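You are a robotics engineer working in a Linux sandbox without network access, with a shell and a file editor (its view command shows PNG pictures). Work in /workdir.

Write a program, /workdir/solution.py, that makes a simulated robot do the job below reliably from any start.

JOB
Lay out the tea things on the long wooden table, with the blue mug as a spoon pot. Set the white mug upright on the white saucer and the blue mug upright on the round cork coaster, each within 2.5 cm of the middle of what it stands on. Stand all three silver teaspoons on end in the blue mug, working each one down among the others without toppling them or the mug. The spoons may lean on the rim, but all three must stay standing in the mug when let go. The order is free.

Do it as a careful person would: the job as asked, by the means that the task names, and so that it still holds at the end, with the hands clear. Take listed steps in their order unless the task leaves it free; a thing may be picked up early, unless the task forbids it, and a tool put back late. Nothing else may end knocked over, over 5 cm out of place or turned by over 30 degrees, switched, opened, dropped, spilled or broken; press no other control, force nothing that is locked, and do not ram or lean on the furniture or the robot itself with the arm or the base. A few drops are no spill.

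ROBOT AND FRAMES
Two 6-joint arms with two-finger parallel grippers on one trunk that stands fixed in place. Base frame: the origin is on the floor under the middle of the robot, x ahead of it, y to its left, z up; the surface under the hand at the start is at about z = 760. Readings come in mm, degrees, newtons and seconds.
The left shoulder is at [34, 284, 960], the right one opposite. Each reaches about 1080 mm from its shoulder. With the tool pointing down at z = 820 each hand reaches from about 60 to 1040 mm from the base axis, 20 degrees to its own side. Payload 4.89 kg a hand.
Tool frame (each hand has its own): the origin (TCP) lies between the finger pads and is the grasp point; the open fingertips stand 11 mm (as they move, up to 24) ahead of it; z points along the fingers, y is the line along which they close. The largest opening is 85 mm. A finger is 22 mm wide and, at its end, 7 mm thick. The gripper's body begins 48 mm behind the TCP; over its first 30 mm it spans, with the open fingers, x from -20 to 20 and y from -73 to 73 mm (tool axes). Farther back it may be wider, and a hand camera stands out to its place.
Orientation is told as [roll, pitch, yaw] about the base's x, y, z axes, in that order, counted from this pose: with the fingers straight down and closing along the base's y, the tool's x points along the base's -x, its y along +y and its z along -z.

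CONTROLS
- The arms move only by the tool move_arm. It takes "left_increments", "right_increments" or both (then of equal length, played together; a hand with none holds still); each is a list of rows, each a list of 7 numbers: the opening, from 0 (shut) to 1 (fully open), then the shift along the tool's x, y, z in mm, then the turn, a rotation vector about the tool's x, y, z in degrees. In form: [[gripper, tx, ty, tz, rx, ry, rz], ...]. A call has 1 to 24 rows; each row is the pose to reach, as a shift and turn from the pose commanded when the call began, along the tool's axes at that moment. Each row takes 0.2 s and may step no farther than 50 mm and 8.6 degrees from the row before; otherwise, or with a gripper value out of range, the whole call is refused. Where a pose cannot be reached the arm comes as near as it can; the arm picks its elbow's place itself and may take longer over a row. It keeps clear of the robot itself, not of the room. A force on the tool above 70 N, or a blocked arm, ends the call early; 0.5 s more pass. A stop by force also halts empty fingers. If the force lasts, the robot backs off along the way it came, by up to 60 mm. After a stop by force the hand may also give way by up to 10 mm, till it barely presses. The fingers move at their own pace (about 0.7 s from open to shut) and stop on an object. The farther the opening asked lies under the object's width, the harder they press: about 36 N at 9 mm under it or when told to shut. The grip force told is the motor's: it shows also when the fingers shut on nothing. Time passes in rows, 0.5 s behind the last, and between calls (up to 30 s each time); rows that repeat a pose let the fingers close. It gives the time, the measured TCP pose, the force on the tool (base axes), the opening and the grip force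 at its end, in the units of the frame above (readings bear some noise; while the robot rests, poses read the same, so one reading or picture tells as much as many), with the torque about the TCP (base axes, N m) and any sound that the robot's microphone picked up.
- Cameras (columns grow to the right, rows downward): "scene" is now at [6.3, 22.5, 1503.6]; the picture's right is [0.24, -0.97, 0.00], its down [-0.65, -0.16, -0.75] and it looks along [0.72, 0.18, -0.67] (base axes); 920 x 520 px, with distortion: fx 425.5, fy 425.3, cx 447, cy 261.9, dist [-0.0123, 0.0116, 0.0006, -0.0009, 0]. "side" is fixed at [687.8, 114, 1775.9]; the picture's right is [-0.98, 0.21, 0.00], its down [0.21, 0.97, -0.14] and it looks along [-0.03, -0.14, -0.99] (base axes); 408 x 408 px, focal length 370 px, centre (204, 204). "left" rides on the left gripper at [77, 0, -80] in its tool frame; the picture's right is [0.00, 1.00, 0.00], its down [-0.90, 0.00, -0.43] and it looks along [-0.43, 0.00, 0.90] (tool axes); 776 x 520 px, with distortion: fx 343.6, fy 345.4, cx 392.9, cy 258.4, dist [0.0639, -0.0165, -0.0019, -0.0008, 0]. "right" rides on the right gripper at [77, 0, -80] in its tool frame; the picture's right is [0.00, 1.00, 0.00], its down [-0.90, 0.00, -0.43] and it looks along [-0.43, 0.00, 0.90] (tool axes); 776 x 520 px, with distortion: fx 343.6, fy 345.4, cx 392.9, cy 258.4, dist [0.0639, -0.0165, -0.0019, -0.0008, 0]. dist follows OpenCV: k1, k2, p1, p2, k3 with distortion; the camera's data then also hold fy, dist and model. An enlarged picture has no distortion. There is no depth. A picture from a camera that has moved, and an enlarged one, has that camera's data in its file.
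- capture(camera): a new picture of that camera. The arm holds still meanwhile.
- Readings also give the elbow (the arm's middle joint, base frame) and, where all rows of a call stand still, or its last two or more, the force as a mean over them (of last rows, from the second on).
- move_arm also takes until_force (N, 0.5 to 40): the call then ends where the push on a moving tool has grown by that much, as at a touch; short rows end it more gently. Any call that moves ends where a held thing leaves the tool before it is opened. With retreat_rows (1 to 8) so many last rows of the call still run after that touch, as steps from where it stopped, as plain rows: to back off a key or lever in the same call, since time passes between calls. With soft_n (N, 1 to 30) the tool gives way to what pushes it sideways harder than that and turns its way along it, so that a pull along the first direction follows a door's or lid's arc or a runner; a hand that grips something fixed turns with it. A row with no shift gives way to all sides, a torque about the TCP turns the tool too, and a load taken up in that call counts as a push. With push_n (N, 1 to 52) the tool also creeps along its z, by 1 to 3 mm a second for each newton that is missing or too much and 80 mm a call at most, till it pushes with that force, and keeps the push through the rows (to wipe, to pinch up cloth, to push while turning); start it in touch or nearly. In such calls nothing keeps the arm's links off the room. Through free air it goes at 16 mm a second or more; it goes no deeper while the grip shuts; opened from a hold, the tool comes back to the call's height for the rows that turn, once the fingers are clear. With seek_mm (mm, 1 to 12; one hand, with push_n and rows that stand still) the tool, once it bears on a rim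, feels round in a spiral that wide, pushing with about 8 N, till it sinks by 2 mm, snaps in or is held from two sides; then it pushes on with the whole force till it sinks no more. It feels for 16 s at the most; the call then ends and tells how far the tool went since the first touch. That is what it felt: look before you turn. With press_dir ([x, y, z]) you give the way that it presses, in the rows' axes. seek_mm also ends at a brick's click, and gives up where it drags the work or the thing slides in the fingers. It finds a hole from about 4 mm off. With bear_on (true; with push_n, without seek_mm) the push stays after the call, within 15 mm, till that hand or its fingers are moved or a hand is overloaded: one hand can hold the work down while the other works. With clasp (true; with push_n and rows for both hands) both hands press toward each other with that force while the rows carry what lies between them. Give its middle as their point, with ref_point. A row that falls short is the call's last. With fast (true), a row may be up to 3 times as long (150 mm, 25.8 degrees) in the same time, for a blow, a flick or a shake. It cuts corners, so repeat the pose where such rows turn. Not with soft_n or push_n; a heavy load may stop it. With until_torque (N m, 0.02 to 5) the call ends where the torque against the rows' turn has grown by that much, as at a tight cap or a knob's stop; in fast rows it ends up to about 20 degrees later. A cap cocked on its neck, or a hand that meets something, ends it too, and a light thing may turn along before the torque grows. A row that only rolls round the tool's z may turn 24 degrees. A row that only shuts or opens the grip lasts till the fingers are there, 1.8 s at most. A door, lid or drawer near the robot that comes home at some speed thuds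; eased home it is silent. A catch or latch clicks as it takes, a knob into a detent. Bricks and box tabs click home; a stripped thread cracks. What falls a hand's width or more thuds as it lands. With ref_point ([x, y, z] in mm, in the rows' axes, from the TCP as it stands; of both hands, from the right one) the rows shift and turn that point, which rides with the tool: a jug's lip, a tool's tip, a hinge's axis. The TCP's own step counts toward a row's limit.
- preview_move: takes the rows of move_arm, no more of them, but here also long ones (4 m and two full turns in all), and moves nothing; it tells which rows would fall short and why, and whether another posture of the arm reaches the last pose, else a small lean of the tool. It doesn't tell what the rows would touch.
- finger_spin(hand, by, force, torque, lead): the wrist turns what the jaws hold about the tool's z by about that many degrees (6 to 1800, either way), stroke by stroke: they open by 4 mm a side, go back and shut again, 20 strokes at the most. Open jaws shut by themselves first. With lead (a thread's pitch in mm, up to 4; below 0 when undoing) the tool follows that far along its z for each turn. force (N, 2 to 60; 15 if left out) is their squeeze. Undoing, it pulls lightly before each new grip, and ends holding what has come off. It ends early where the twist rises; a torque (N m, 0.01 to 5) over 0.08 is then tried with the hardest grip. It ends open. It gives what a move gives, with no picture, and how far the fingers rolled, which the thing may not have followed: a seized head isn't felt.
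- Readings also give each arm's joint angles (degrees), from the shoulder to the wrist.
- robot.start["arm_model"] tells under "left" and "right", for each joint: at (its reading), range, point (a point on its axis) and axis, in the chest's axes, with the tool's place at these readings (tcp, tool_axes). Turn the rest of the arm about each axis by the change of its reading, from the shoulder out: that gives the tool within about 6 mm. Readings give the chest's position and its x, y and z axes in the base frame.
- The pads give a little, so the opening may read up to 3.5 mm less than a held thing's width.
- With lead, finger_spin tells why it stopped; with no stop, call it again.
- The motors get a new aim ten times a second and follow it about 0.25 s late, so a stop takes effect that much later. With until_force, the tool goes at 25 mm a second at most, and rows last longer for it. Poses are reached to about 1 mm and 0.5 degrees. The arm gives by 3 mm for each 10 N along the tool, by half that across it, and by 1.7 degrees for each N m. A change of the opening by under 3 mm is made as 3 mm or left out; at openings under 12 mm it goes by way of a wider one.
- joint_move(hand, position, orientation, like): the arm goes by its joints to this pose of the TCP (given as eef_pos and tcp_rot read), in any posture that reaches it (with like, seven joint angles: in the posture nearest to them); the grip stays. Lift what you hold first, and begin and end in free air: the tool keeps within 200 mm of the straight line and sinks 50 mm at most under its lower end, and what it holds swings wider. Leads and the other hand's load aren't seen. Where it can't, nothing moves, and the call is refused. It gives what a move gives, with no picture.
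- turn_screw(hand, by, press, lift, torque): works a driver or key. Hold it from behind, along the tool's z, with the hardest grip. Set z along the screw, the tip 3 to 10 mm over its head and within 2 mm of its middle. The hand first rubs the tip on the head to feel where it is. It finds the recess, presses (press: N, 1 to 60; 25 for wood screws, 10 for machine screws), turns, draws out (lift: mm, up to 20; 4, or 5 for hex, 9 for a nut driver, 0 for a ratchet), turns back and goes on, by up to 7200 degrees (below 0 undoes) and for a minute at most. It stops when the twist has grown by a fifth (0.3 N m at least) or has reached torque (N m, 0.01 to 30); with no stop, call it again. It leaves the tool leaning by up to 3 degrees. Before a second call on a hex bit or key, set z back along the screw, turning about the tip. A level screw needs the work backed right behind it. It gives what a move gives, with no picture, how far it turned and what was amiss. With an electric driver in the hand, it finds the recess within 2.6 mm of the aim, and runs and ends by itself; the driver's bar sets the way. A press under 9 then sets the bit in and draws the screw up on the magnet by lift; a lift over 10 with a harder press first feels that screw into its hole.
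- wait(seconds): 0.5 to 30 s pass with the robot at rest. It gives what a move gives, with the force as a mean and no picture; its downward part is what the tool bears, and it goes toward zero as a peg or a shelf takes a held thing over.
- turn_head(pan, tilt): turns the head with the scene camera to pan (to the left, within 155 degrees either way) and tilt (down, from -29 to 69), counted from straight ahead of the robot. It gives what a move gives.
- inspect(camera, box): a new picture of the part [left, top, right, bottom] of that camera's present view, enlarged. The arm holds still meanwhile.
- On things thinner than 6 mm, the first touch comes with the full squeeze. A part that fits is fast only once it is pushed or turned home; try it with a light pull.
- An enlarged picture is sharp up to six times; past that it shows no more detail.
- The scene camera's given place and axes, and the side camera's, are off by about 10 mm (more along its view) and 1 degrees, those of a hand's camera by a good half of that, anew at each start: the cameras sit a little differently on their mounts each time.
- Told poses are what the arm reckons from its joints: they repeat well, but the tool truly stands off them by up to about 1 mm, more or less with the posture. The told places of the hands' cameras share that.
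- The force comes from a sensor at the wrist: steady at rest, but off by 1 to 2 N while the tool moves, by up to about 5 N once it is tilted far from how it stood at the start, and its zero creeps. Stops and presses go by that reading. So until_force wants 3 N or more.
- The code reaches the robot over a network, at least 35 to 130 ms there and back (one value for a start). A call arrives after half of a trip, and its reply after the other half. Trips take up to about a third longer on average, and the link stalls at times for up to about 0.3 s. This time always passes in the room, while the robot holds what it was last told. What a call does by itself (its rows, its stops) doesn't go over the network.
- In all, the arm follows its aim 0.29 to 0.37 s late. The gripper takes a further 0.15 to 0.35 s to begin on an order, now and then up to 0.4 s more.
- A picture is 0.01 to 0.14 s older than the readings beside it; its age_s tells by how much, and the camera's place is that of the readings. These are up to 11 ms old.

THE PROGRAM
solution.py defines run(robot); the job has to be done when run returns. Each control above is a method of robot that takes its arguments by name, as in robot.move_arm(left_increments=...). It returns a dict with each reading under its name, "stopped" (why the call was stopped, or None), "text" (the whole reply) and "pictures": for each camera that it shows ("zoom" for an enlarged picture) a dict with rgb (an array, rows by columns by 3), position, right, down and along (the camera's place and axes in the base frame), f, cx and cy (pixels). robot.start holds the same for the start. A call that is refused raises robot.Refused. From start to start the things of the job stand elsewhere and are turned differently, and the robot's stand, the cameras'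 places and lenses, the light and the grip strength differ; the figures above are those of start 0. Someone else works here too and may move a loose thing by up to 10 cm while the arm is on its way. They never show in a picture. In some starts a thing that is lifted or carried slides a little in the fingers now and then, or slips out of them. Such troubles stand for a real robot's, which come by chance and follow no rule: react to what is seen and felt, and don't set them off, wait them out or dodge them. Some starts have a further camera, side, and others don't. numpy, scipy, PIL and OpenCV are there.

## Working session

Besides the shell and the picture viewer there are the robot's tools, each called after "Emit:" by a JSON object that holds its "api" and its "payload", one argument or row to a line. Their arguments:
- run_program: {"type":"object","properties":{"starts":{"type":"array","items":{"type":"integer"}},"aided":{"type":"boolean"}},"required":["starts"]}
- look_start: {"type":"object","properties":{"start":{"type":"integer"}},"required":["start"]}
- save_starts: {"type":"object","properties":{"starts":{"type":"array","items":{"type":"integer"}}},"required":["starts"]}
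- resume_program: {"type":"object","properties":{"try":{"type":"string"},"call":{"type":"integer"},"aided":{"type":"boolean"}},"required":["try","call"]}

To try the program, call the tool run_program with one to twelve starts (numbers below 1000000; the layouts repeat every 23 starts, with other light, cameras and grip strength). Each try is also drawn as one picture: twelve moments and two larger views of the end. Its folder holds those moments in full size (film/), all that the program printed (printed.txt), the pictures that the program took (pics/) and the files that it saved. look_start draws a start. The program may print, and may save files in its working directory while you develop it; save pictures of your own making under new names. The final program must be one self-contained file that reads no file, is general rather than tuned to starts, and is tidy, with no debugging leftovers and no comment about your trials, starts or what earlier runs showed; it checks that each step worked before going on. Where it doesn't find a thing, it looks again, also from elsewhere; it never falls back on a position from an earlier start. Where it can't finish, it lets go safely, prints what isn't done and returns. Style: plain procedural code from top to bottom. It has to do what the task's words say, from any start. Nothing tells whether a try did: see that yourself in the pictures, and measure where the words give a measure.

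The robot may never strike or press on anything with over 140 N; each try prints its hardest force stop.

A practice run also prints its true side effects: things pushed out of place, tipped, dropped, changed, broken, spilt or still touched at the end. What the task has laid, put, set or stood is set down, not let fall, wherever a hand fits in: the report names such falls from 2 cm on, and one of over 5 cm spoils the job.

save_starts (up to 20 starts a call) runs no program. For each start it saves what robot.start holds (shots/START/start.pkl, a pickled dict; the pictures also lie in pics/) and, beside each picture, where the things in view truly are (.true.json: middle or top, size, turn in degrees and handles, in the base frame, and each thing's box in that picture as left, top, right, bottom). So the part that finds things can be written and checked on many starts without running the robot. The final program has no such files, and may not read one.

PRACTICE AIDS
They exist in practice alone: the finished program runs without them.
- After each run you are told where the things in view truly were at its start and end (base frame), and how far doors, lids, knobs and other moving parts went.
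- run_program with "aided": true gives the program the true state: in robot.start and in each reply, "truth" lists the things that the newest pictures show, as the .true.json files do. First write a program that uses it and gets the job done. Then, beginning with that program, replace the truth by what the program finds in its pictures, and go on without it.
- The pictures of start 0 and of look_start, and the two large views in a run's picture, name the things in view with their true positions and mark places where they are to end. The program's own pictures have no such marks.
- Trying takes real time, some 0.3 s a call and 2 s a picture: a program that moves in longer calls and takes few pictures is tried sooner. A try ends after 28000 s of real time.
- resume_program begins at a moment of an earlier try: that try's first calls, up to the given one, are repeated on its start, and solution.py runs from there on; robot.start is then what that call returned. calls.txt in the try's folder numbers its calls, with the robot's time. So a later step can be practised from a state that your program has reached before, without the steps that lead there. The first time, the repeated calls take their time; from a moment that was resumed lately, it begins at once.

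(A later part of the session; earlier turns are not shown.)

```bash
cd /workdir; mkdir -p dev; cat > dev/summ.py <<'E'
import json,glob,pickle,sys
for s in range(40):
    seen={}
    for f in glob.glob(f'shots/{s}/pics/*.true.json'):
        for t in json.load(open(f))['things']:
            k=(t['name'],tuple(t.get('centre',t.get('top'))))
            seen[k]=t
    d=pickle.load(open(f'shots/{s}/start.pkl','rb'))
    print('---',s,d['left_eef_pos'],d['left_tcp_rot'],d['right_eef_pos'],d['right_tcp_rot'],d['head pan, tilt'],d['chest position'],list(d['pictures']))
    if s>24: continue
    for k,t in sorted(seen.items()):
        if 'key' in k[0]: continue
        print('   ',k[0],k[1],t.get('size'),t.get('yaw'),t.get('tilt'),t.get('foot_top_z'))
E
python3 dev/summ.py
```

```text
--- 0 [582.1, 184.2, 1009.8] [0.0, 0.0, 0.0] [587.2, -202.0, 1061.9] [0.0, 0.0, 0.0] [13.7, 41.8] [-0.1, 0.1, 959.9] ['scene', 'right', 'left', 'side']
    coaster (907.0, -6.0, 766.0) [80.0, 80.0] -70.0 None None
    lid (540.0, -340.0, 970.0) [32.0, 32.0, 13.0] -80.0 0 [963.0, 976.0]
    mug (547.0, -42.0, 807.0) [116.0, 78.0, 95.0] -120.0 0 [760.0, 855.0]
    mug (870.0, -160.0, 807.0) [116.0, 78.0, 95.0] 110.0 0 [760.0, 855.0]
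    mug (876.0, -177.0, 767.0) [51.0, 51.0] 110.0 None None
    saucer (700.0, -215.0, 766.0) [70.0, 70.0] -90.0 None None
    teaspoon (580.0, 60.0, 767.0) [140.0, 29.0, 14.0] -4.0 0 [760.0, 774.0]
    teaspoon (763.0, 305.0, 767.0) [140.0, 29.0, 14.0] -155.0 0 [760.0, 774.0]
    teaspoon (890.0, 222.0, 767.0) [140.0, 29.0, 14.0] -90.0 0 [760.0, 774.0]
--- 1 [616.3, 128.5, 1039.3] [0.0, 0.0, 0.0] [624.8, -281.5, 1027.4] [0.0, 0.0, 0.0] [14.3, 42.5] [0.2, 0.1, 959.9] ['scene', 'right', 'left', 'side']
    coaster (883.0, -52.0, 766.0) [80.0, 80.0] 20.0 None None
    kettle lid (810.0, -446.0, 975.0) None None None None
    lid (540.0, -390.0, 970.0) [32.0, 32.0, 13.0] -80.0 0 [963.0, 976.0]
    mug (505.0, -104.0, 807.0) [116.0, 78.0, 95.0] -120.0 0 [760.0, 855.0]
    mug (891.0, -264.0, 807.0) [116.0, 78.0, 95.0] 110.0 0 [760.0, 855.0]
    mug (897.0, -281.0, 767.0) [51.0, 51.0] 110.0 None None
    saucer (700.0, -265.0, 766.0) [70.0, 70.0] -90.0 None None
    teaspoon (662.0, -1.0, 767.0) [140.0, 29.0, 14.0] -81.0 0 [760.0, 774.0]
    teaspoon (741.0, 239.0, 767.0) [140.0, 29.0, 14.0] -92.0 0 [760.0, 774.0]
    teaspoon (881.0, 101.0, 767.0) [140.0, 29.0, 14.0] -6.0 0 [760.0, 774.0]
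    tumbler (540.0, -260.0, 806.0) [80.0, 78.0, 92.0] -90.0 0 [760.0, 852.0]
    water bottle (540.0, -390.0, 866.0) [64.0, 64.0, 213.0] -80.0 0 [760.0, 973.0]
--- 2 [677.0, 227.3, 978.3] [0.1, 0.0, -0.1] [569.8, -205.6, 1021.8] [0.0, 0.0, 0.0] [17.2, 56.0] [0.0, 0.3, 960.1] ['scene', 'right', 'left', 'side']
    coaster (920.0, -8.0, 766.0) [80.0, 80.0] 113.0 None None
    lid (540.0, -340.0, 970.0) [32.0, 32.0, 13.0] -80.0 0 [963.0, 976.0]
    mug (534.0, -72.0, 807.0) [116.0, 78.0, 95.0] -120.0 0 [760.0, 855.0]
    mug (889.0, -217.0, 807.0) [116.0, 78.0, 95.0] 110.0 0 [760.0, 855.0]
    mug (895.0, -234.0, 767.0) [51.0, 51.0] 110.0 None None
    saucer (700.0, -215.0, 766.0) [70.0, 70.0] -90.0 None None
    teaspoon (659.0, 98.0, 767.0) [140.0, 29.0, 14.0] -170.0 0 [760.0, 774.0]
    teaspoon (804.0, 241.0, 767.0) [140.0, 29.0, 14.0] -111.0 0 [760.0, 774.0]
    teaspoon (890.0, 222.0, 767.0) [140.0, 29.0, 14.0] -90.0 0 [760.0, 774.0]
    water bottle (540.0, -340.0, 866.0) [64.0, 64.0, 213.0] -80.0 0 [760.0, 973.0]
--- 3 [642.8, 329.6, 1024.1] [0.1, 0.1, 0.0] [717.1, -274.3, 985.5] [0.0, 0.0, 0.0] [7.6, 48.6] [-0.0, 0.1, 959.9] ['scene', 'right', 'left', 'side']
    coaster (864.0, 48.0, 766.0) [80.0, 80.0] 9.0 None None
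    kettle (810.0, -374.0, 874.0) [219.0, 156.0, 196.0] -90.0 0 [776.0, 972.0]
    kettle base (810.0, -342.0, 771.0) [179.0, 179.0, 23.0] -90.0 0 [760.0, 783.0]
    kettle lid (810.0, -346.0, 975.0) None None None None
    kettle switch (713.0, -398.0, 798.0) None None None None
    lid (540.0, -290.0, 970.0) [32.0, 32.0, 13.0] -80.0 0 [963.0, 976.0]
    mug (512.0, -23.0, 807.0) [116.0, 78.0, 95.0] -120.0 0 [760.0, 855.0]
    mug (871.0, -137.0, 807.0) [116.0, 78.0, 95.0] 110.0 0 [760.0, 855.0]
    mug (877.0, -154.0, 767.0) [51.0, 51.0] 110.0 None None
    saucer (700.0, -165.0, 766.0) [70.0, 70.0] -90.0 None None
    saucer (700.0, -165.0, 770.0) [150.0, 148.0, 20.0] -90.0 0 [760.0, 780.0]
    teaspoon (656.0, 167.0, 767.0) [140.0, 29.0, 14.0] 15.0 0 [760.0, 774.0]
    teaspoon (782.0, 294.0, 767.0) [140.0, 29.0, 14.0] -177.0 0 [760.0, 774.0]
    teaspoon (890.0, 272.0, 767.0) [140.0, 29.0, 14.0] -90.0 0 [760.0, 774.0]
    water bottle (540.0, -290.0, 866.0) [64.0, 64.0, 213.0] -80.0 0 [760.0, 973.0]
--- 4 [652.4, 250.0, 1076.3] [0.0, 0.0, 0.0] [698.0, -272.2, 996.1] [0.0, 0.0, 0.0] [10.4, 41.7] [-0.1, 0.1, 960.1] ['scene', 'right', 'left', 'side']
    coaster (872.0, 105.0, 766.0) [80.0, 80.0] -13.0 None None
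    kettle (810.0, -374.0, 874.0) [219.0, 156.0, 196.0] -90.0 0 [776.0, 972.0]
    kettle base (810.0, -342.0, 771.0) [179.0, 179.0, 23.0] -90.0 0 [760.0, 783.0]
    kettle lid (810.0, -346.0, 975.0) None None None None
    kettle switch (713.0, -398.0, 798.0) None None None None
    lid (540.0, -290.0, 970.0) [32.0, 32.0, 13.0] -80.0 0 [963.0, 976.0]
    mug (453.0, 69.0, 807.0) [116.0, 78.0, 95.0] -120.0 0 [760.0, 855.0]
    mug (878.0, -143.0, 807.0) [116.0, 78.0, 95.0] 110.0 0 [760.0, 855.0]
    mug (884.0, -160.0, 767.0) [51.0, 51.0] 110.0 None None
    saucer (700.0, -165.0, 766.0) [70.0, 70.0] -90.0 None None
    saucer (700.0, -165.0, 770.0) [150.0, 148.0, 20.0] -90.0 0 [760.0, 780.0]
    teaspoon (717.0, 210.0, 767.0) [140.0, 29.0, 14.0] -79.0 0 [760.0, 774.0]
    teaspoon (780.0, 272.0, 767.0) [140.0, 29.0, 14.0] -90.0 0 [760.0, 774.0]
    teaspoon (870.0, 263.0, 767.0) [140.0, 29.0, 14.0] -124.0 0 [760.0, 774.0]
    tumbler (540.0, -160.0, 806.0) [80.0, 78.0, 92.0] -90.0 0 [760.0, 852.0]
    water bottle (540.0, -290.0, 866.0) [64.0, 64.0, 213.0] -80.0 0 [760.0, 973.0]
--- 5 [533.6, 173.6, 1047.7] [0.0, 0.1, 0.0] [687.1, -260.0, 1000.3] [0.0, 0.0, 0.0] [-12.6, 50.7] [-0.2, -0.0, 960.1] ['scene', 'right', 'left', 'side']
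    coaster (940.0, -4.0, 766.0) [80.0, 80.0] 164.0 None None
    kettle (860.0, -424.0, 874.0) [219.0, 156.0, 196.0] -90.0 0 [776.0, 972.0]
    kettle lid (860.0, -396.0, 975.0) None None None None
    lid (590.0, -340.0, 970.0) [32.0, 32.0, 13.0] -80.0 0 [963.0, 976.0]
    mug (556.0, -45.0, 807.0) [116.0, 78.0, 95.0] -120.0 0 [760.0, 855.0]
    mug (926.0, -184.0, 807.0) [116.0, 78.0, 95.0] 110.0 0 [760.0, 855.0]
    mug (932.0, -201.0, 767.0) [51.0, 51.0] 110.0 None None
    saucer (750.0, -215.0, 766.0) [70.0, 70.0] -90.0 None None
    saucer (750.0, -215.0, 770.0) [150.0, 148.0, 20.0] -90.0 0 [760.0, 780.0]
    teaspoon (630.0, 60.0, 767.0) [140.0, 29.0, 14.0] -4.0 0 [760.0, 774.0]
    teaspoon (791.0, 266.0, 767.0) [140.0, 29.0, 14.0] 160.0 0 [760.0, 774.0]
    teaspoon (940.0, 222.0, 767.0) [140.0, 29.0, 14.0] -90.0 0 [760.0, 774.0]
    tumbler (590.0, -210.0, 806.0) [80.0, 78.0, 92.0] -90.0 0 [760.0, 852.0]
    water bottle (590.0, -340.0, 866.0) [64.0, 64.0, 213.0] -80.0 0 [760.0, 973.0]
--- 6 [569.2, 192.4, 1056.7] [0.0, 0.0, 0.0] [588.7, -326.5, 1081.0] [0.0, 0.0, 0.0] [-13.6, 43.6] [-0.1, 0.0, 960.0] ['scene', 'right', 'left', 'side']
    coaster (946.0, -20.0, 766.0) [80.0, 80.0] -115.0 None None
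    lid (590.0, -390.0, 970.0) [32.0, 32.0, 13.0] -80.0 0 [963.0, 976.0]
    mug (595.0, -111.0, 807.0) [116.0, 78.0, 95.0] -120.0 0 [760.0, 855.0]
    mug (910.0, -239.0, 807.0) [116.0, 78.0, 95.0] 110.0 0 [760.0, 855.0]
    mug (916.0, -256.0, 767.0) [51.0, 51.0] 110.0 None None
    saucer (750.0, -265.0, 766.0) [70.0, 70.0] -90.0 None None
    teaspoon (630.0, 10.0, 767.0) [140.0, 29.0, 14.0] -4.0 0 [760.0, 774.0]
    teaspoon (796.0, 217.0, 767.0) [140.0, 29.0, 14.0] 136.0 0 [760.0, 774.0]
    teaspoon (935.0, 245.0, 767.0) [140.0, 29.0, 14.0] -53.0 0 [760.0, 774.0]
    water bottle (590.0, -390.0, 866.0) [64.0, 64.0, 213.0] -80.0 0 [760.0, 973.0]
--- 7 [531.4, 178.1, 1001.6] [0.0, 0.0, 0.2] [579.8, -278.0, 1009.8] [-0.3, -0.2, -0.1] [-0.2, 38.2] [0.0, 0.1, 960.1] ['scene', 'right', 'left', 'side']
    coaster (850.0, 22.0, 766.0) [80.0, 80.0] -90.0 None None
    lid (540.0, -340.0, 970.0) [32.0, 32.0, 13.0] -80.0 0 [963.0, 976.0]
    mug (539.0, -46.0, 807.0) [116.0, 78.0, 95.0] -120.0 0 [760.0, 855.0]
    mug (860.0, -127.0, 807.0) [116.0, 78.0, 95.0] 110.0 0 [760.0, 855.0]
    mug (866.0, -144.0, 767.0) [51.0, 51.0] 110.0 None None
    saucer (700.0, -215.0, 766.0) [70.0, 70.0] -90.0 None None
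    teaspoon (683.0, 107.0, 767.0) [140.0, 29.0, 14.0] 23.0 0 [760.0, 774.0]
    teaspoon (721.0, 298.0, 767.0) [140.0, 29.0, 14.0] -59.0 0 [760.0, 774.0]
    teaspoon (868.0, 172.0, 767.0) [140.0, 29.0, 14.0] 49.0 0 [760.0, 774.0]
    tumbler (540.0, -210.0, 806.0) [80.0, 78.0, 92.0] -90.0 0 [760.0, 852.0]
    water bottle (540.0, -340.0, 866.0) [64.0, 64.0, 213.0] -80.0 0 [760.0, 973.0]
--- 8 [608.8, 437.2, 1068.1] [0.0, 0.0, 0.0] [531.6, -177.6, 1040.2] [0.0, -0.1, -0.1] [-2.3, 61.1] [-0.1, 0.0, 960.1] ['scene', 'right', 'left', 'side']
    coaster (347.0, 31.0, 766.0) [80.0, 80.0] 68.0 None None
    kettle (440.0, 473.0, 874.0) [219.0, 156.0, 196.0] 90.0 0 [776.0, 972.0]
    kettle base plug (670.0, 668.0, 930.0) [36.0, 40.0, 43.0] 0.0 90 [910.0, 950.0]
    kettle lid (439.0, 445.0, 975.0) None None None None
    kettle switch (537.0, 497.0, 798.0) None None None None
    lid (710.0, 390.0, 970.0) [32.0, 32.0, 13.0] 100.0 0 [963.0, 976.0]
    mug (347.0, 272.0, 767.0) [51.0, 51.0] -70.0 None None
    mug (353.0, 255.0, 807.0) [116.0, 78.0, 95.0] -70.0 0 [760.0, 855.0]
    mug (706.0, 117.0, 807.0) [116.0, 78.0, 95.0] 60.0 0 [760.0, 855.0]
    saucer (550.0, 265.0, 766.0) [70.0, 70.0] 90.0 None None
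    teaspoon (358.0, -140.0, 767.0) [140.0, 29.0, 14.0] -166.0 0 [760.0, 774.0]
    teaspoon (489.0, -257.0, 767.0) [140.0, 29.0, 14.0] -28.0 0 [760.0, 774.0]
    teaspoon (599.0, -25.0, 767.0) [140.0, 29.0, 14.0] 162.0 0 [760.0, 774.0]
    water bottle (710.0, 390.0, 866.0) [64.0, 64.0, 213.0] 100.0 0 [760.0, 973.0]
--- 9 [688.8, 357.5, 1052.4] [0.0, 0.0, -0.1] [610.4, -210.4, 984.1] [0.0, 0.0, 0.0] [11.8, 53.9] [0.1, -0.1, 960.0] ['scene', 'right', 'left', 'side']
    coaster (906.0, 53.0, 766.0) [80.0, 80.0] 134.0 None None
    kettle lid (810.0, -396.0, 975.0) None None None None
    lid (540.0, -340.0, 970.0) [32.0, 32.0, 13.0] -80.0 0 [963.0, 976.0]
    mug (550.0, -65.0, 807.0) [116.0, 78.0, 95.0] -120.0 0 [760.0, 855.0]
    mug (870.0, -160.0, 807.0) [116.0, 78.0, 95.0] 110.0 0 [760.0, 855.0]
    mug (876.0, -177.0, 767.0) [51.0, 51.0] 110.0 None None
    saucer (700.0, -215.0, 766.0) [70.0, 70.0] -90.0 None None
    saucer (700.0, -215.0, 770.0) [150.0, 148.0, 20.0] -90.0 0 [760.0, 780.0]
    tea bag (750.0, -81.0, 768.0) None None None None
    teaspoon (692.0, 82.0, 767.0) [140.0, 29.0, 14.0] -18.0 0 [760.0, 774.0]
    teaspoon (804.0, 269.0, 767.0) [140.0, 29.0, 14.0] -111.0 0 [760.0, 774.0]
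    teaspoon (890.0, 222.0, 767.0) [140.0, 29.0, 14.0] -90.0 0 [760.0, 774.0]
    triple-a battery (610.0, 398.0, 769.0) [10.0, 10.0, 44.0] -86.0 90 [763.0, 775.0]
    triple-a battery (613.0, 373.0, 769.0) [10.0, 10.0, 44.0] -92.0 90 [763.0, 775.0]
    tumbler (540.0, -210.0, 806.0) [80.0, 78.0, 92.0] -90.0 0 [760.0, 852.0]
    water bottle (540.0, -340.0, 866.0) [64.0, 64.0, 213.0] -80.0 0 [760.0, 973.0]
--- 10 [548.5, 115.5, 1004.8] [0.0, 0.0, 0.0] [528.2, -356.4, 1029.9] [0.1, 0.0, 0.0] [13.2, 45.5] [-0.2, -0.2, 960.0] ['scene', 'right', 'left', 'side']
    coaster (872.0, -111.0, 766.0) [80.0, 80.0] 155.0 None None
    lid (540.0, -390.0, 970.0) [32.0, 32.0, 13.0] -80.0 0 [963.0, 976.0]
    mug (564.0, -103.0, 807.0) [116.0, 78.0, 95.0] -120.0 0 [760.0, 855.0]
    mug (868.0, -262.0, 807.0) [116.0, 78.0, 95.0] 110.0 0 [760.0, 855.0]
    mug (874.0, -279.0, 767.0) [51.0, 51.0] 110.0 None None
    saucer (700.0, -265.0, 766.0) [70.0, 70.0] -90.0 None None
    teaspoon (580.0, 10.0, 767.0) [140.0, 29.0, 14.0] -4.0 0 [760.0, 774.0]
    teaspoon (820.0, 178.0, 767.0) [140.0, 29.0, 14.0] -99.0 0 [760.0, 774.0]
    teaspoon (920.0, 165.0, 767.0) [140.0, 29.0, 14.0] -93.0 0 [760.0, 774.0]
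    water bottle (540.0, -390.0, 866.0) [64.0, 64.0, 213.0] -80.0 0 [760.0, 973.0]
--- 11 [523.3, 201.6, 1076.5] [-0.1, 0.1, 0.0] [558.6, -225.1, 1069.1] [0.0, 0.0, 0.0] [-7.9, 44.2] [0.2, -0.1, 959.9] ['scene', 'right', 'left', 'side']
    coaster (897.0, -24.0, 766.0) [80.0, 80.0] 109.0 None None
    lid (540.0, -390.0, 970.0) [32.0, 32.0, 13.0] -80.0 0 [963.0, 976.0]
    mug (493.0, 63.0, 807.0) [116.0, 78.0, 95.0] -120.0 0 [760.0, 855.0]
    mug (870.0, -210.0, 807.0) [116.0, 78.0, 95.0] 110.0 0 [760.0, 855.0]
    mug (876.0, -227.0, 767.0) [51.0, 51.0] 110.0 None None
    saucer (700.0, -265.0, 766.0) [70.0, 70.0] -90.0 None None
    teaspoon (657.0, 24.0, 767.0) [140.0, 29.0, 14.0] -155.0 0 [760.0, 774.0]
    teaspoon (729.0, 204.0, 767.0) [140.0, 29.0, 14.0] -86.0 0 [760.0, 774.0]
    teaspoon (890.0, 172.0, 767.0) [140.0, 29.0, 14.0] -90.0 0 [760.0, 774.0]
    tumbler (540.0, -260.0, 806.0) [80.0, 78.0, 92.0] -90.0 0 [760.0, 852.0]
    water bottle (540.0, -390.0, 866.0) [64.0, 64.0, 213.0] -80.0 0 [760.0, 973.0]
--- 12 [591.4, 315.3, 1047.8] [0.0, 0.0, 0.0] [684.5, -284.1, 1011.8] [0.0, -0.1, 0.0] [-3.0, 36.5] [0.0, 0.1, 960.1] ['scene', 'right', 'left', 'side']
    coaster (895.0, 123.0, 766.0) [80.0, 80.0] -93.0 None None
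    kettle (810.0, -374.0, 874.0) [219.0, 156.0, 196.0] -90.0 0 [776.0, 972.0]
    kettle lid (810.0, -346.0, 975.0) None None None None
    kettle switch (713.0, -398.0, 798.0) None None None None
    lid (540.0, -290.0, 970.0) [32.0, 32.0, 13.0] -80.0 0 [963.0, 976.0]
    mug (538.0, -15.0, 807.0) [116.0, 78.0, 95.0] -120.0 0 [760.0, 855.0]
    mug (877.0, -133.0, 807.0) [116.0, 78.0, 95.0] 110.0 0 [760.0, 855.0]
    mug (883.0, -150.0, 767.0) [51.0, 51.0] 110.0 None None
    saucer (700.0, -165.0, 766.0) [70.0, 70.0] -90.0 None None
    teaspoon (580.0, 110.0, 767.0) [140.0, 29.0, 14.0] -4.0 0 [760.0, 774.0]
    teaspoon (700.0, 275.0, 767.0) [140.0, 29.0, 14.0] 75.0 0 [760.0, 774.0]
    teaspoon (866.0, 280.0, 767.0) [140.0, 29.0, 14.0] 27.0 0 [760.0, 774.0]
    water bottle (540.0, -290.0, 866.0) [64.0, 64.0, 213.0] -80.0 0 [760.0, 973.0]
--- 13 [590.0, 258.4, 1020.2] [0.0, 0.0, 0.1] [656.6, -262.1, 1043.6] [0.0, 0.0, 0.0] [19.5, 42.0] [-0.0, -0.0, 960.0] ['scene', 'right', 'left', 'side']
    coaster (914.0, -22.0, 766.0) [80.0, 80.0] 109.0 None None
    lid (540.0, -390.0, 970.0) [32.0, 32.0, 13.0] -80.0 0 [963.0, 976.0]
    mug (503.0, -98.0, 807.0) [116.0, 78.0, 95.0] -120.0 0 [760.0, 855.0]
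    mug (907.0, -215.0, 807.0) [116.0, 78.0, 95.0] 110.0 0 [760.0, 855.0]
    mug (913.0, -232.0, 767.0) [51.0, 51.0] 110.0 None None
    saucer (700.0, -265.0, 766.0) [70.0, 70.0] -90.0 None None
    teaspoon (681.0, 46.0, 767.0) [140.0, 29.0, 14.0] -26.0 0 [760.0, 774.0]
    teaspoon (769.0, 214.0, 767.0) [140.0, 29.0, 14.0] -67.0 0 [760.0, 774.0]
    teaspoon (920.0, 146.0, 767.0) [140.0, 29.0, 14.0] -107.0 0 [760.0, 774.0]
--- 14 [714.4, 314.2, 978.9] [0.0, 0.0, 0.0] [532.9, -174.5, 1038.7] [0.0, -0.1, 0.0] [16.5, 42.0] [0.0, 0.3, 960.0] ['scene', 'right', 'left', 'side']
    coaster (837.0, 230.0, 766.0) [80.0, 80.0] 40.0 None None
    grey remote control (620.0, 300.0, 771.0) [55.0, 162.0, 22.0] -87.0 0 [760.0, 782.0]
    lid (590.0, -290.0, 970.0) [32.0, 32.0, 13.0] -80.0 0 [963.0, 976.0]
    mug (657.0, 2.0, 807.0) [116.0, 78.0, 95.0] -120.0 0 [760.0, 855.0]
    mug (920.0, -110.0, 807.0) [116.0, 78.0, 95.0] 110.0 0 [760.0, 855.0]
    mug (926.0, -127.0, 767.0) [51.0, 51.0] 110.0 None None
    saucer (750.0, -165.0, 766.0) [70.0, 70.0] -90.0 None None
    teaspoon (630.0, 110.0, 767.0) [140.0, 29.0, 14.0] -4.0 0 [760.0, 774.0]
    teaspoon (738.0, 222.0, 767.0) [140.0, 29.0, 14.0] 91.0 0 [760.0, 774.0]
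    teaspoon (980.0, 233.0, 767.0) [140.0, 29.0, 14.0] 119.0 0 [760.0, 774.0]
--- 15 [658.6, 241.7, 1014.2] [0.0, 0.1, 0.0] [627.6, -284.9, 1003.9] [-0.1, 0.0, -0.1] [-14.5, 36.4] [-0.1, 0.1, 959.9] ['scene', 'right', 'left', 'side']
    coaster (896.0, -12.0, 766.0) [80.0, 80.0] -101.0 None None
    kettle lid (810.0, -396.0, 975.0) None None None None
    lid (540.0, -340.0, 970.0) [32.0, 32.0, 13.0] -80.0 0 [963.0, 976.0]
    mug (618.0, -28.0, 807.0) [116.0, 78.0, 95.0] -120.0 0 [760.0, 855.0]
    mug (879.0, -199.0, 807.0) [116.0, 78.0, 95.0] 110.0 0 [760.0, 855.0]
    mug (885.0, -216.0, 767.0) [51.0, 51.0] 110.0 None None
    saucer (700.0, -215.0, 766.0) [70.0, 70.0] -90.0 None None
    teaspoon (734.0, 134.0, 767.0) [140.0, 29.0, 14.0] 90.0 0 [760.0, 774.0]
    teaspoon (754.0, 261.0, 767.0) [140.0, 29.0, 14.0] 10.0 0 [760.0, 774.0]
    teaspoon (890.0, 222.0, 767.0) [140.0, 29.0, 14.0] -90.0 0 [760.0, 774.0]
    tumbler (540.0, -210.0, 806.0) [80.0, 78.0, 92.0] -90.0 0 [760.0, 852.0]
    water bottle (540.0, -340.0, 866.0) [64.0, 64.0, 213.0] -80.0 0 [760.0, 973.0]
--- 16 [528.9, 185.7, 1085.4] [0.0, 0.0, 0.0] [567.6, -350.4, 1036.8] [0.0, 0.0, 0.0] [-15.1, 43.3] [0.0, 0.0, 960.0] ['scene', 'right', 'left', 'side']
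    coaster (918.0, 8.0, 766.0) [80.0, 80.0] -43.0 None None
    kettle lid (810.0, -446.0, 975.0) None None None None
    lid (540.0, -390.0, 970.0) [32.0, 32.0, 13.0] -80.0 0 [963.0, 976.0]
    mug (494.0, -94.0, 807.0) [116.0, 78.0, 95.0] -120.0 0 [760.0, 855.0]
    mug (904.0, -227.0, 807.0) [116.0, 78.0, 95.0] 110.0 0 [760.0, 855.0]
    mug (910.0, -244.0, 767.0) [51.0, 51.0] 110.0 None None
    saucer (700.0, -265.0, 766.0) [70.0, 70.0] -90.0 None None
    teaspoon (621.0, 6.0, 767.0) [140.0, 29.0, 14.0] -91.0 0 [760.0, 774.0]
    teaspoon (697.0, 94.0, 767.0) [140.0, 29.0, 14.0] 98.0 0 [760.0, 774.0]
    teaspoon (890.0, 172.0, 767.0) [140.0, 29.0, 14.0] -90.0 0 [760.0, 774.0]
    tumbler (540.0, -260.0, 806.0) [80.0, 78.0, 92.0] -90.0 0 [760.0, 852.0]
    water bottle (540.0, -390.0, 866.0) [64.0, 64.0, 213.0] -80.0 0 [760.0, 973.0]
--- 17 [561.1, 278.5, 1009.8] [0.1, 0.1, -0.1] [686.0, -307.8, 983.2] [0.0, 0.0, 0.1] [-17.7, 43.2] [0.1, 0.1, 960.1] ['scene', 'right', 'left', 'side']
    coaster (919.0, 1.0, 766.0) [80.0, 80.0] -9.0 None None
    kettle (810.0, -424.0, 874.0) [219.0, 156.0, 196.0] -90.0 0 [776.0, 972.0]
    kettle lid (810.0, -396.0, 975.0) None None None None
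    lid (540.0, -340.0, 970.0) [32.0, 32.0, 13.0] -80.0 0 [963.0, 976.0]
    mug (555.0, -48.0, 807.0) [116.0, 78.0, 95.0] -120.0 0 [760.0, 855.0]
    mug (874.0, -207.0, 807.0) [116.0, 78.0, 95.0] 110.0 0 [760.0, 855.0]
    saucer (700.0, -215.0, 766.0) [70.0, 70.0] -90.0 None None
    teaspoon (638.0, 120.0, 767.0) [140.0, 29.0, 14.0] -112.0 0 [760.0, 774.0]
    teaspoon (737.0, 173.0, 767.0) [140.0, 29.0, 14.0] 74.0 0 [760.0, 774.0]
    teaspoon (890.0, 222.0, 767.0) [140.0, 29.0, 14.0] -90.0 0 [760.0, 774.0]
    water bottle (540.0, -340.0, 866.0) [64.0, 64.0, 213.0] -80.0 0 [760.0, 973.0]
--- 18 [613.1, 320.9, 1071.0] [0.0, 0.0, 0.0] [519.7, -208.3, 1087.4] [0.1, -0.1, 0.0] [9.5, 40.6] [-0.1, -0.0, 959.8] ['scene', 'right', 'left', 'side']
    coaster (695.0, 191.0, 766.0) [80.0, 80.0] -178.0 None None
    lid (540.0, -290.0, 970.0) [32.0, 32.0, 13.0] -80.0 0 [963.0, 976.0]
    mug (509.0, 0.0, 807.0) [116.0, 78.0, 95.0] -120.0 0 [760.0, 855.0]
    mug (874.0, -168.0, 807.0) [116.0, 78.0, 95.0] 110.0 0 [760.0, 855.0]
    mug (880.0, -185.0, 767.0) [51.0, 51.0] 110.0 None None
    saucer (700.0, -165.0, 766.0) [70.0, 70.0] -90.0 None None
    teaspoon (637.0, 17.0, 767.0) [140.0, 29.0, 14.0] -56.0 0 [760.0, 774.0]
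    teaspoon (685.0, 337.0, 767.0) [140.0, 29.0, 14.0] 89.0 0 [760.0, 774.0]
    teaspoon (880.0, 329.0, 767.0) [140.0, 29.0, 14.0] -86.0 0 [760.0, 774.0]
    water bottle (540.0, -290.0, 866.0) [64.0, 64.0, 213.0] -80.0 0 [760.0, 973.0]
--- 19 [611.0, 139.0, 986.4] [0.0, 0.0, 0.0] [613.6, -307.0, 1000.0] [0.0, 0.0, 0.0] [5.9, 36.4] [0.0, -0.2, 960.0] ['scene', 'right', 'left', 'side']
    coaster (911.0, -62.0, 766.0) [80.0, 80.0] 12.0 None None
    lid (540.0, -390.0, 970.0) [32.0, 32.0, 13.0] -80.0 0 [963.0, 976.0]
    mug (554.0, -92.0, 807.0) [116.0, 78.0, 95.0] -120.0 0 [760.0, 855.0]
    mug (870.0, -227.0, 807.0) [116.0, 78.0, 95.0] 110.0 0 [760.0, 855.0]
    mug (876.0, -244.0, 767.0) [51.0, 51.0] 110.0 None None
    saucer (700.0, -265.0, 766.0) [70.0, 70.0] -90.0 None None
    teaspoon (580.0, 10.0, 767.0) [140.0, 29.0, 14.0] -4.0 0 [760.0, 774.0]
    teaspoon (757.0, 154.0, 767.0) [140.0, 29.0, 14.0] 171.0 0 [760.0, 774.0]
    teaspoon (890.0, 172.0, 767.0) [140.0, 29.0, 14.0] -90.0 0 [760.0, 774.0]
    water bottle (540.0, -390.0, 866.0) [64.0, 64.0, 213.0] -80.0 0 [760.0, 973.0]
--- 20 [647.9, 347.5, 987.3] [0.0, 0.0, 0.0] [593.2, -175.6, 1019.2] [0.0, 0.0, 0.0] [11.7, 54.7] [0.1, -0.1, 960.0] ['scene', 'right', 'left', 'side']
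    coaster (928.0, 51.0, 766.0) [80.0, 80.0] 1.0 None None
    lid (540.0, -290.0, 970.0) [32.0, 32.0, 13.0] -80.0 0 [963.0, 976.0]
    mug (468.0, 30.0, 807.0) [116.0, 78.0, 95.0] -120.0 0 [760.0, 855.0]
    mug (911.0, -115.0, 807.0) [116.0, 78.0, 95.0] 110.0 0 [760.0, 855.0]
    mug (917.0, -132.0, 767.0) [51.0, 51.0] 110.0 None None
    saucer (700.0, -165.0, 766.0) [70.0, 70.0] -90.0 None None
    teaspoon (632.0, 167.0, 767.0) [140.0, 29.0, 14.0] -24.0 0 [760.0, 774.0]
    teaspoon (733.0, 351.0, 767.0) [140.0, 29.0, 14.0] -94.0 0 [760.0, 774.0]
    teaspoon (825.0, 273.0, 767.0) [140.0, 29.0, 14.0] 53.0 0 [760.0, 774.0]
    water bottle (540.0, -290.0, 866.0) [64.0, 64.0, 213.0] -80.0 0 [760.0, 973.0]
--- 21 [516.3, 220.2, 1070.8] [0.0, -0.1, 0.0] [611.0, -298.3, 1035.9] [0.1, 0.0, -0.2] [-8.4, 48.8] [-0.0, 0.0, 960.0] ['scene', 'right', 'left', 'side']
    coaster (896.0, 25.0, 766.0) [80.0, 80.0] -39.0 None None
    kettle lid (810.0, -396.0, 975.0) None None None None
    lid (540.0, -340.0, 970.0) [32.0, 32.0, 13.0] -80.0 0 [963.0, 976.0]
    mug (499.0, -45.0, 807.0) [116.0, 78.0, 95.0] -120.0 0 [760.0, 855.0]
    mug (870.0, -160.0, 807.0) [116.0, 78.0, 95.0] 110.0 0 [760.0, 855.0]
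    mug (876.0, -177.0, 767.0) [51.0, 51.0] 110.0 None None
    saucer (700.0, -215.0, 766.0) [70.0, 70.0] -90.0 None None
    teaspoon (600.0, 23.0, 767.0) [140.0, 29.0, 14.0] 84.0 0 [760.0, 774.0]
    teaspoon (762.0, 240.0, 767.0) [140.0, 29.0, 14.0] -154.0 0 [760.0, 774.0]
    teaspoon (890.0, 222.0, 767.0) [140.0, 29.0, 14.0] -90.0 0 [760.0, 774.0]
    tumbler (540.0, -210.0, 806.0) [80.0, 78.0, 92.0] -90.0 0 [760.0, 852.0]
    water bottle (540.0, -340.0, 866.0) [64.0, 64.0, 213.0] -80.0 0 [760.0, 973.0]
--- 22 [640.6, 267.3, 1027.2] [0.0, 0.0, 0.0] [588.2, -332.4, 1078.4] [0.0, 0.0, 0.0] [17.2, 44.9] [-0.2, -0.1, 960.0] ['scene', 'right', 'left', 'side']
    coaster (950.0, 38.0, 766.0) [80.0, 80.0] -20.0 None None
    lid (590.0, -340.0, 970.0) [32.0, 32.0, 13.0] -80.0 0 [963.0, 976.0]
    mug (572.0, -55.0, 807.0) [116.0, 78.0, 95.0] -120.0 0 [760.0, 855.0]
    mug (918.0, -210.0, 807.0) [116.0, 78.0, 95.0] 110.0 0 [760.0, 855.0]
    mug (924.0, -227.0, 767.0) [51.0, 51.0] 110.0 None None
    saucer (750.0, -215.0, 766.0) [70.0, 70.0] -90.0 None None
    teaspoon (630.0, 60.0, 767.0) [140.0, 29.0, 14.0] -4.0 0 [760.0, 774.0]
    teaspoon (794.0, 244.0, 767.0) [140.0, 29.0, 14.0] -178.0 0 [760.0, 774.0]
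    teaspoon (940.0, 222.0, 767.0) [140.0, 29.0, 14.0] -90.0 0 [760.0, 774.0]
    water bottle (590.0, -340.0, 866.0) [64.0, 64.0, 213.0] -80.0 0 [760.0, 973.0]
--- 23 [633.4, 204.0, 1019.2] [0.0, 0.0, 0.0] [656.9, -267.8, 1035.5] [0.0, 0.0, 0.0] [-0.5, 48.3] [0.1, 0.0, 960.2] ['scene', 'right', 'left', 'side']
    coaster (907.0, -6.0, 766.0) [80.0, 80.0] -70.0 None None
    kettle lid (810.0, -396.0, 975.0) None None None None
    lid (540.0, -340.0, 970.0) [32.0, 32.0, 13.0] -80.0 0 [963.0, 976.0]
    mug (547.0, -42.0, 807.0) [116.0, 78.0, 95.0] -120.0 0 [760.0, 855.0]
    mug (870.0, -160.0, 807.0) [116.0, 78.0, 95.0] 110.0 0 [760.0, 855.0]
    mug (876.0, -177.0, 767.0) [51.0, 51.0] 110.0 None None
    saucer (700.0, -215.0, 766.0) [70.0, 70.0] -90.0 None None
    teaspoon (580.0, 60.0, 767.0) [140.0, 29.0, 14.0] -4.0 0 [760.0, 774.0]
    teaspoon (763.0, 305.0, 767.0) [140.0, 29.0, 14.0] -155.0 0 [760.0, 774.0]
    teaspoon (890.0, 222.0, 767.0) [140.0, 29.0, 14.0] -90.0 0 [760.0, 774.0]
    water bottle (540.0, -340.0, 866.0) [64.0, 64.0, 213.0] -80.0 0 [760.0, 973.0]
--- 24 [672.8, 267.3, 1077.4] [0.0, 0.0, 0.0] [643.3, -359.5, 1087.6] [-0.2, -0.1, 0.0] [15.6, 48.8] [0.1, 0.1, 960.0] ['scene', 'right', 'left', 'side']
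    coaster (883.0, -52.0, 766.0) [80.0, 80.0] 20.0 None None
    kettle (810.0, -474.0, 874.0) [219.0, 156.0, 196.0] -90.0 0 [776.0, 972.0]
    kettle lid (810.0, -446.0, 975.0) None None None None
    lid (540.0, -390.0, 970.0) [32.0, 32.0, 13.0] -80.0 0 [963.0, 976.0]
    mug (505.0, -104.0, 807.0) [116.0, 78.0, 95.0] -120.0 0 [760.0, 855.0]
    mug (891.0, -264.0, 807.0) [116.0, 78.0, 95.0] 110.0 0 [760.0, 855.0]
    mug (897.0, -281.0, 767.0) [51.0, 51.0] 110.0 None None
    saucer (700.0, -265.0, 766.0) [70.0, 70.0] -90.0 None None
    teaspoon (662.0, -1.0, 767.0) [140.0, 29.0, 14.0] -81.0 0 [760.0, 774.0]
    teaspoon (741.0, 239.0, 767.0) [140.0, 29.0, 14.0] -92.0 0 [760.0, 774.0]
    teaspoon (881.0, 101.0, 767.0) [140.0, 29.0, 14.0] -6.0 0 [760.0, 774.0]
    water bottle (540.0, -390.0, 866.0) [64.0, 64.0, 213.0] -80.0 0 [760.0, 973.0]
--- 25 [529.5, 183.5, 1069.5] [0.0, 0.0, 0.0] [653.4, -265.3, 1057.1] [0.0, 0.0, 0.0] [7.6, 40.1] [-0.1, 0.0, 960.1] ['scene', 'right', 'left', 'side']
--- 26 [595.4, 237.9, 1000.6] [0.0, 0.1, 0.2] [525.5, -194.5, 1060.9] [0.0, 0.0, 0.0] [18.2, 52.2] [-0.1, 0.1, 960.1] ['scene', 'right', 'left', 'side']
--- 27 [687.8, 326.0, 1050.8] [0.0, -0.1, 0.0] [652.0, -206.3, 998.5] [0.0, -0.1, -0.2] [-11.4, 54.7] [0.1, 0.1, 960.2] ['scene', 'right', 'left', 'side']
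--- 28 [696.4, 343.4, 1029.4] [0.0, -0.1, 0.0] [598.6, -201.7, 1022.5] [0.0, 0.0, 0.0] [-12.6, 51.6] [-0.1, -0.0, 960.2] ['scene', 'right', 'left', 'side']
--- 29 [645.6, 168.7, 1027.7] [-0.1, 0.0, 0.0] [507.4, -238.7, 1088.1] [0.0, -0.1, -0.1] [-2.1, 51.7] [0.1, 0.1, 959.9] ['scene', 'right', 'left', 'side']
--- 30 [559.1, 244.8, 994.1] [0.0, 0.0, 0.0] [691.9, -334.0, 1030.9] [0.0, 0.0, 0.0] [19.5, 38.2] [-0.1, 0.1, 960.0] ['scene', 'right', 'left', 'side']
--- 31 [512.9, 322.0, 1013.6] [0.0, 0.0, 0.0] [538.2, -156.5, 978.8] [0.0, 0.0, 0.0] [-0.1, 54.6] [0.1, -0.1, 960.0] ['scene', 'right', 'left', 'side']
--- 32 [638.5, 272.9, 985.3] [0.0, 0.0, 0.0] [682.8, -262.9, 1055.3] [0.0, 0.0, 0.0] [3.8, 44.2] [-0.0, 0.0, 959.9] ['scene', 'right', 'left', 'side']
--- 33 [526.9, 191.5, 1042.7] [0.0, 0.0, 0.0] [595.1, -278.1, 1047.5] [0.0, 0.0, 0.0] [4.9, 40.8] [0.1, -0.1, 959.8] ['scene', 'right', 'left', 'side']
--- 34 [604.0, 270.8, 1074.8] [0.0, 0.0, 0.0] [565.5, -210.5, 998.8] [0.0, 0.0, 0.0] [-14.5, 50.0] [-0.2, -0.1, 960.0] ['scene', 'right', 'left', 'side']
--- 35 [585.8, 260.5, 1006.2] [0.0, 0.0, 0.0] [698.9, -303.2, 1006.7] [0.0, 0.0, 0.0] [-0.7, 54.3] [-0.1, -0.2, 960.1] ['scene', 'right', 'left', 'side']
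--- 36 [576.1, 151.8, 1014.5] [-0.1, 0.0, -0.1] [678.1, -293.4, 1040.6] [0.0, 0.0, 0.0] [-10.2, 48.6] [-0.1, -0.2, 960.0] ['scene', 'right', 'left', 'side']
--- 37 [535.2, 276.4, 1057.3] [0.0, 0.0, -0.1] [619.0, -217.6, 1077.5] [-0.1, 0.0, 0.0] [12.3, 51.2] [-0.2, -0.0, 960.0] ['scene', 'right', 'left', 'side']
--- 38 [666.1, 340.0, 995.4] [0.0, 0.0, 0.0] [551.4, -297.5, 1032.0] [0.0, 0.0, 0.0] [13.2, 43.3] [0.1, -0.1, 960.1] ['scene', 'right', 'left', 'side']
--- 39 [642.3, 139.0, 1016.2] [0.0, 0.0, 0.0] [539.2, -348.1, 1076.4] [0.0, -0.1, -0.1] [13.0, 54.4] [-0.1, -0.1, 960.0] ['scene', 'right', 'left', 'side']
```

```bash
cd /workdir; cat > dev/mont.py <<'E'
import sys,cv2,numpy as np
def mont(files,cols,w,out,labels=None):
    ims=[]
    for i,f in enumerate(files):
        im=cv2.imread(f) if isinstance(f,str) else f
        h=int(im.shape[0]*w/im.shape[1]); im=cv2.resize(im,(w,h),interpolation=cv2.INTER_AREA if w<im.shape[1] else cv2.INTER_CUBIC)
        if labels: cv2.putText(im,str(labels[i]),(4,18),0,0.6,(0,255,255),2)
        ims.append(im)
    H=max(i.shape[0] for i in ims)
    ims=[np.pad(i,((0,H-i.shape[0]),(0,0),(0,0))) for i in ims]
    while len(ims)%cols: ims.append(np.zeros_like(ims[0]))
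    cv2.imwrite(out,np.vstack([np.hstack(ims[i:i+cols]) for i in range(0,len(ims),cols)]))
if __name__=='__main__':
    out,cols,w=sys.argv[1],int(sys.argv[2]),int(sys.argv[3]); fs=sys.argv[4:]
    mont(fs,cols,w,out,[f.replace('/pics','').replace('.png','')[-22:] for f in fs])
E
python3 dev/mont.py dev/m1.png 5 400 $(for i in 1 2 3 5 8 10 11 13 14 18 20 22 25 26 27; do echo shots/$i/pics/000_side.png; done)
python3 dev/mont.py dev/m2.png 3 660 $(for i in 1 3 8 14 18 20 25 31 33; do echo shots/$i/pics/000_scene.png; done)
```

```text
(no output)
```

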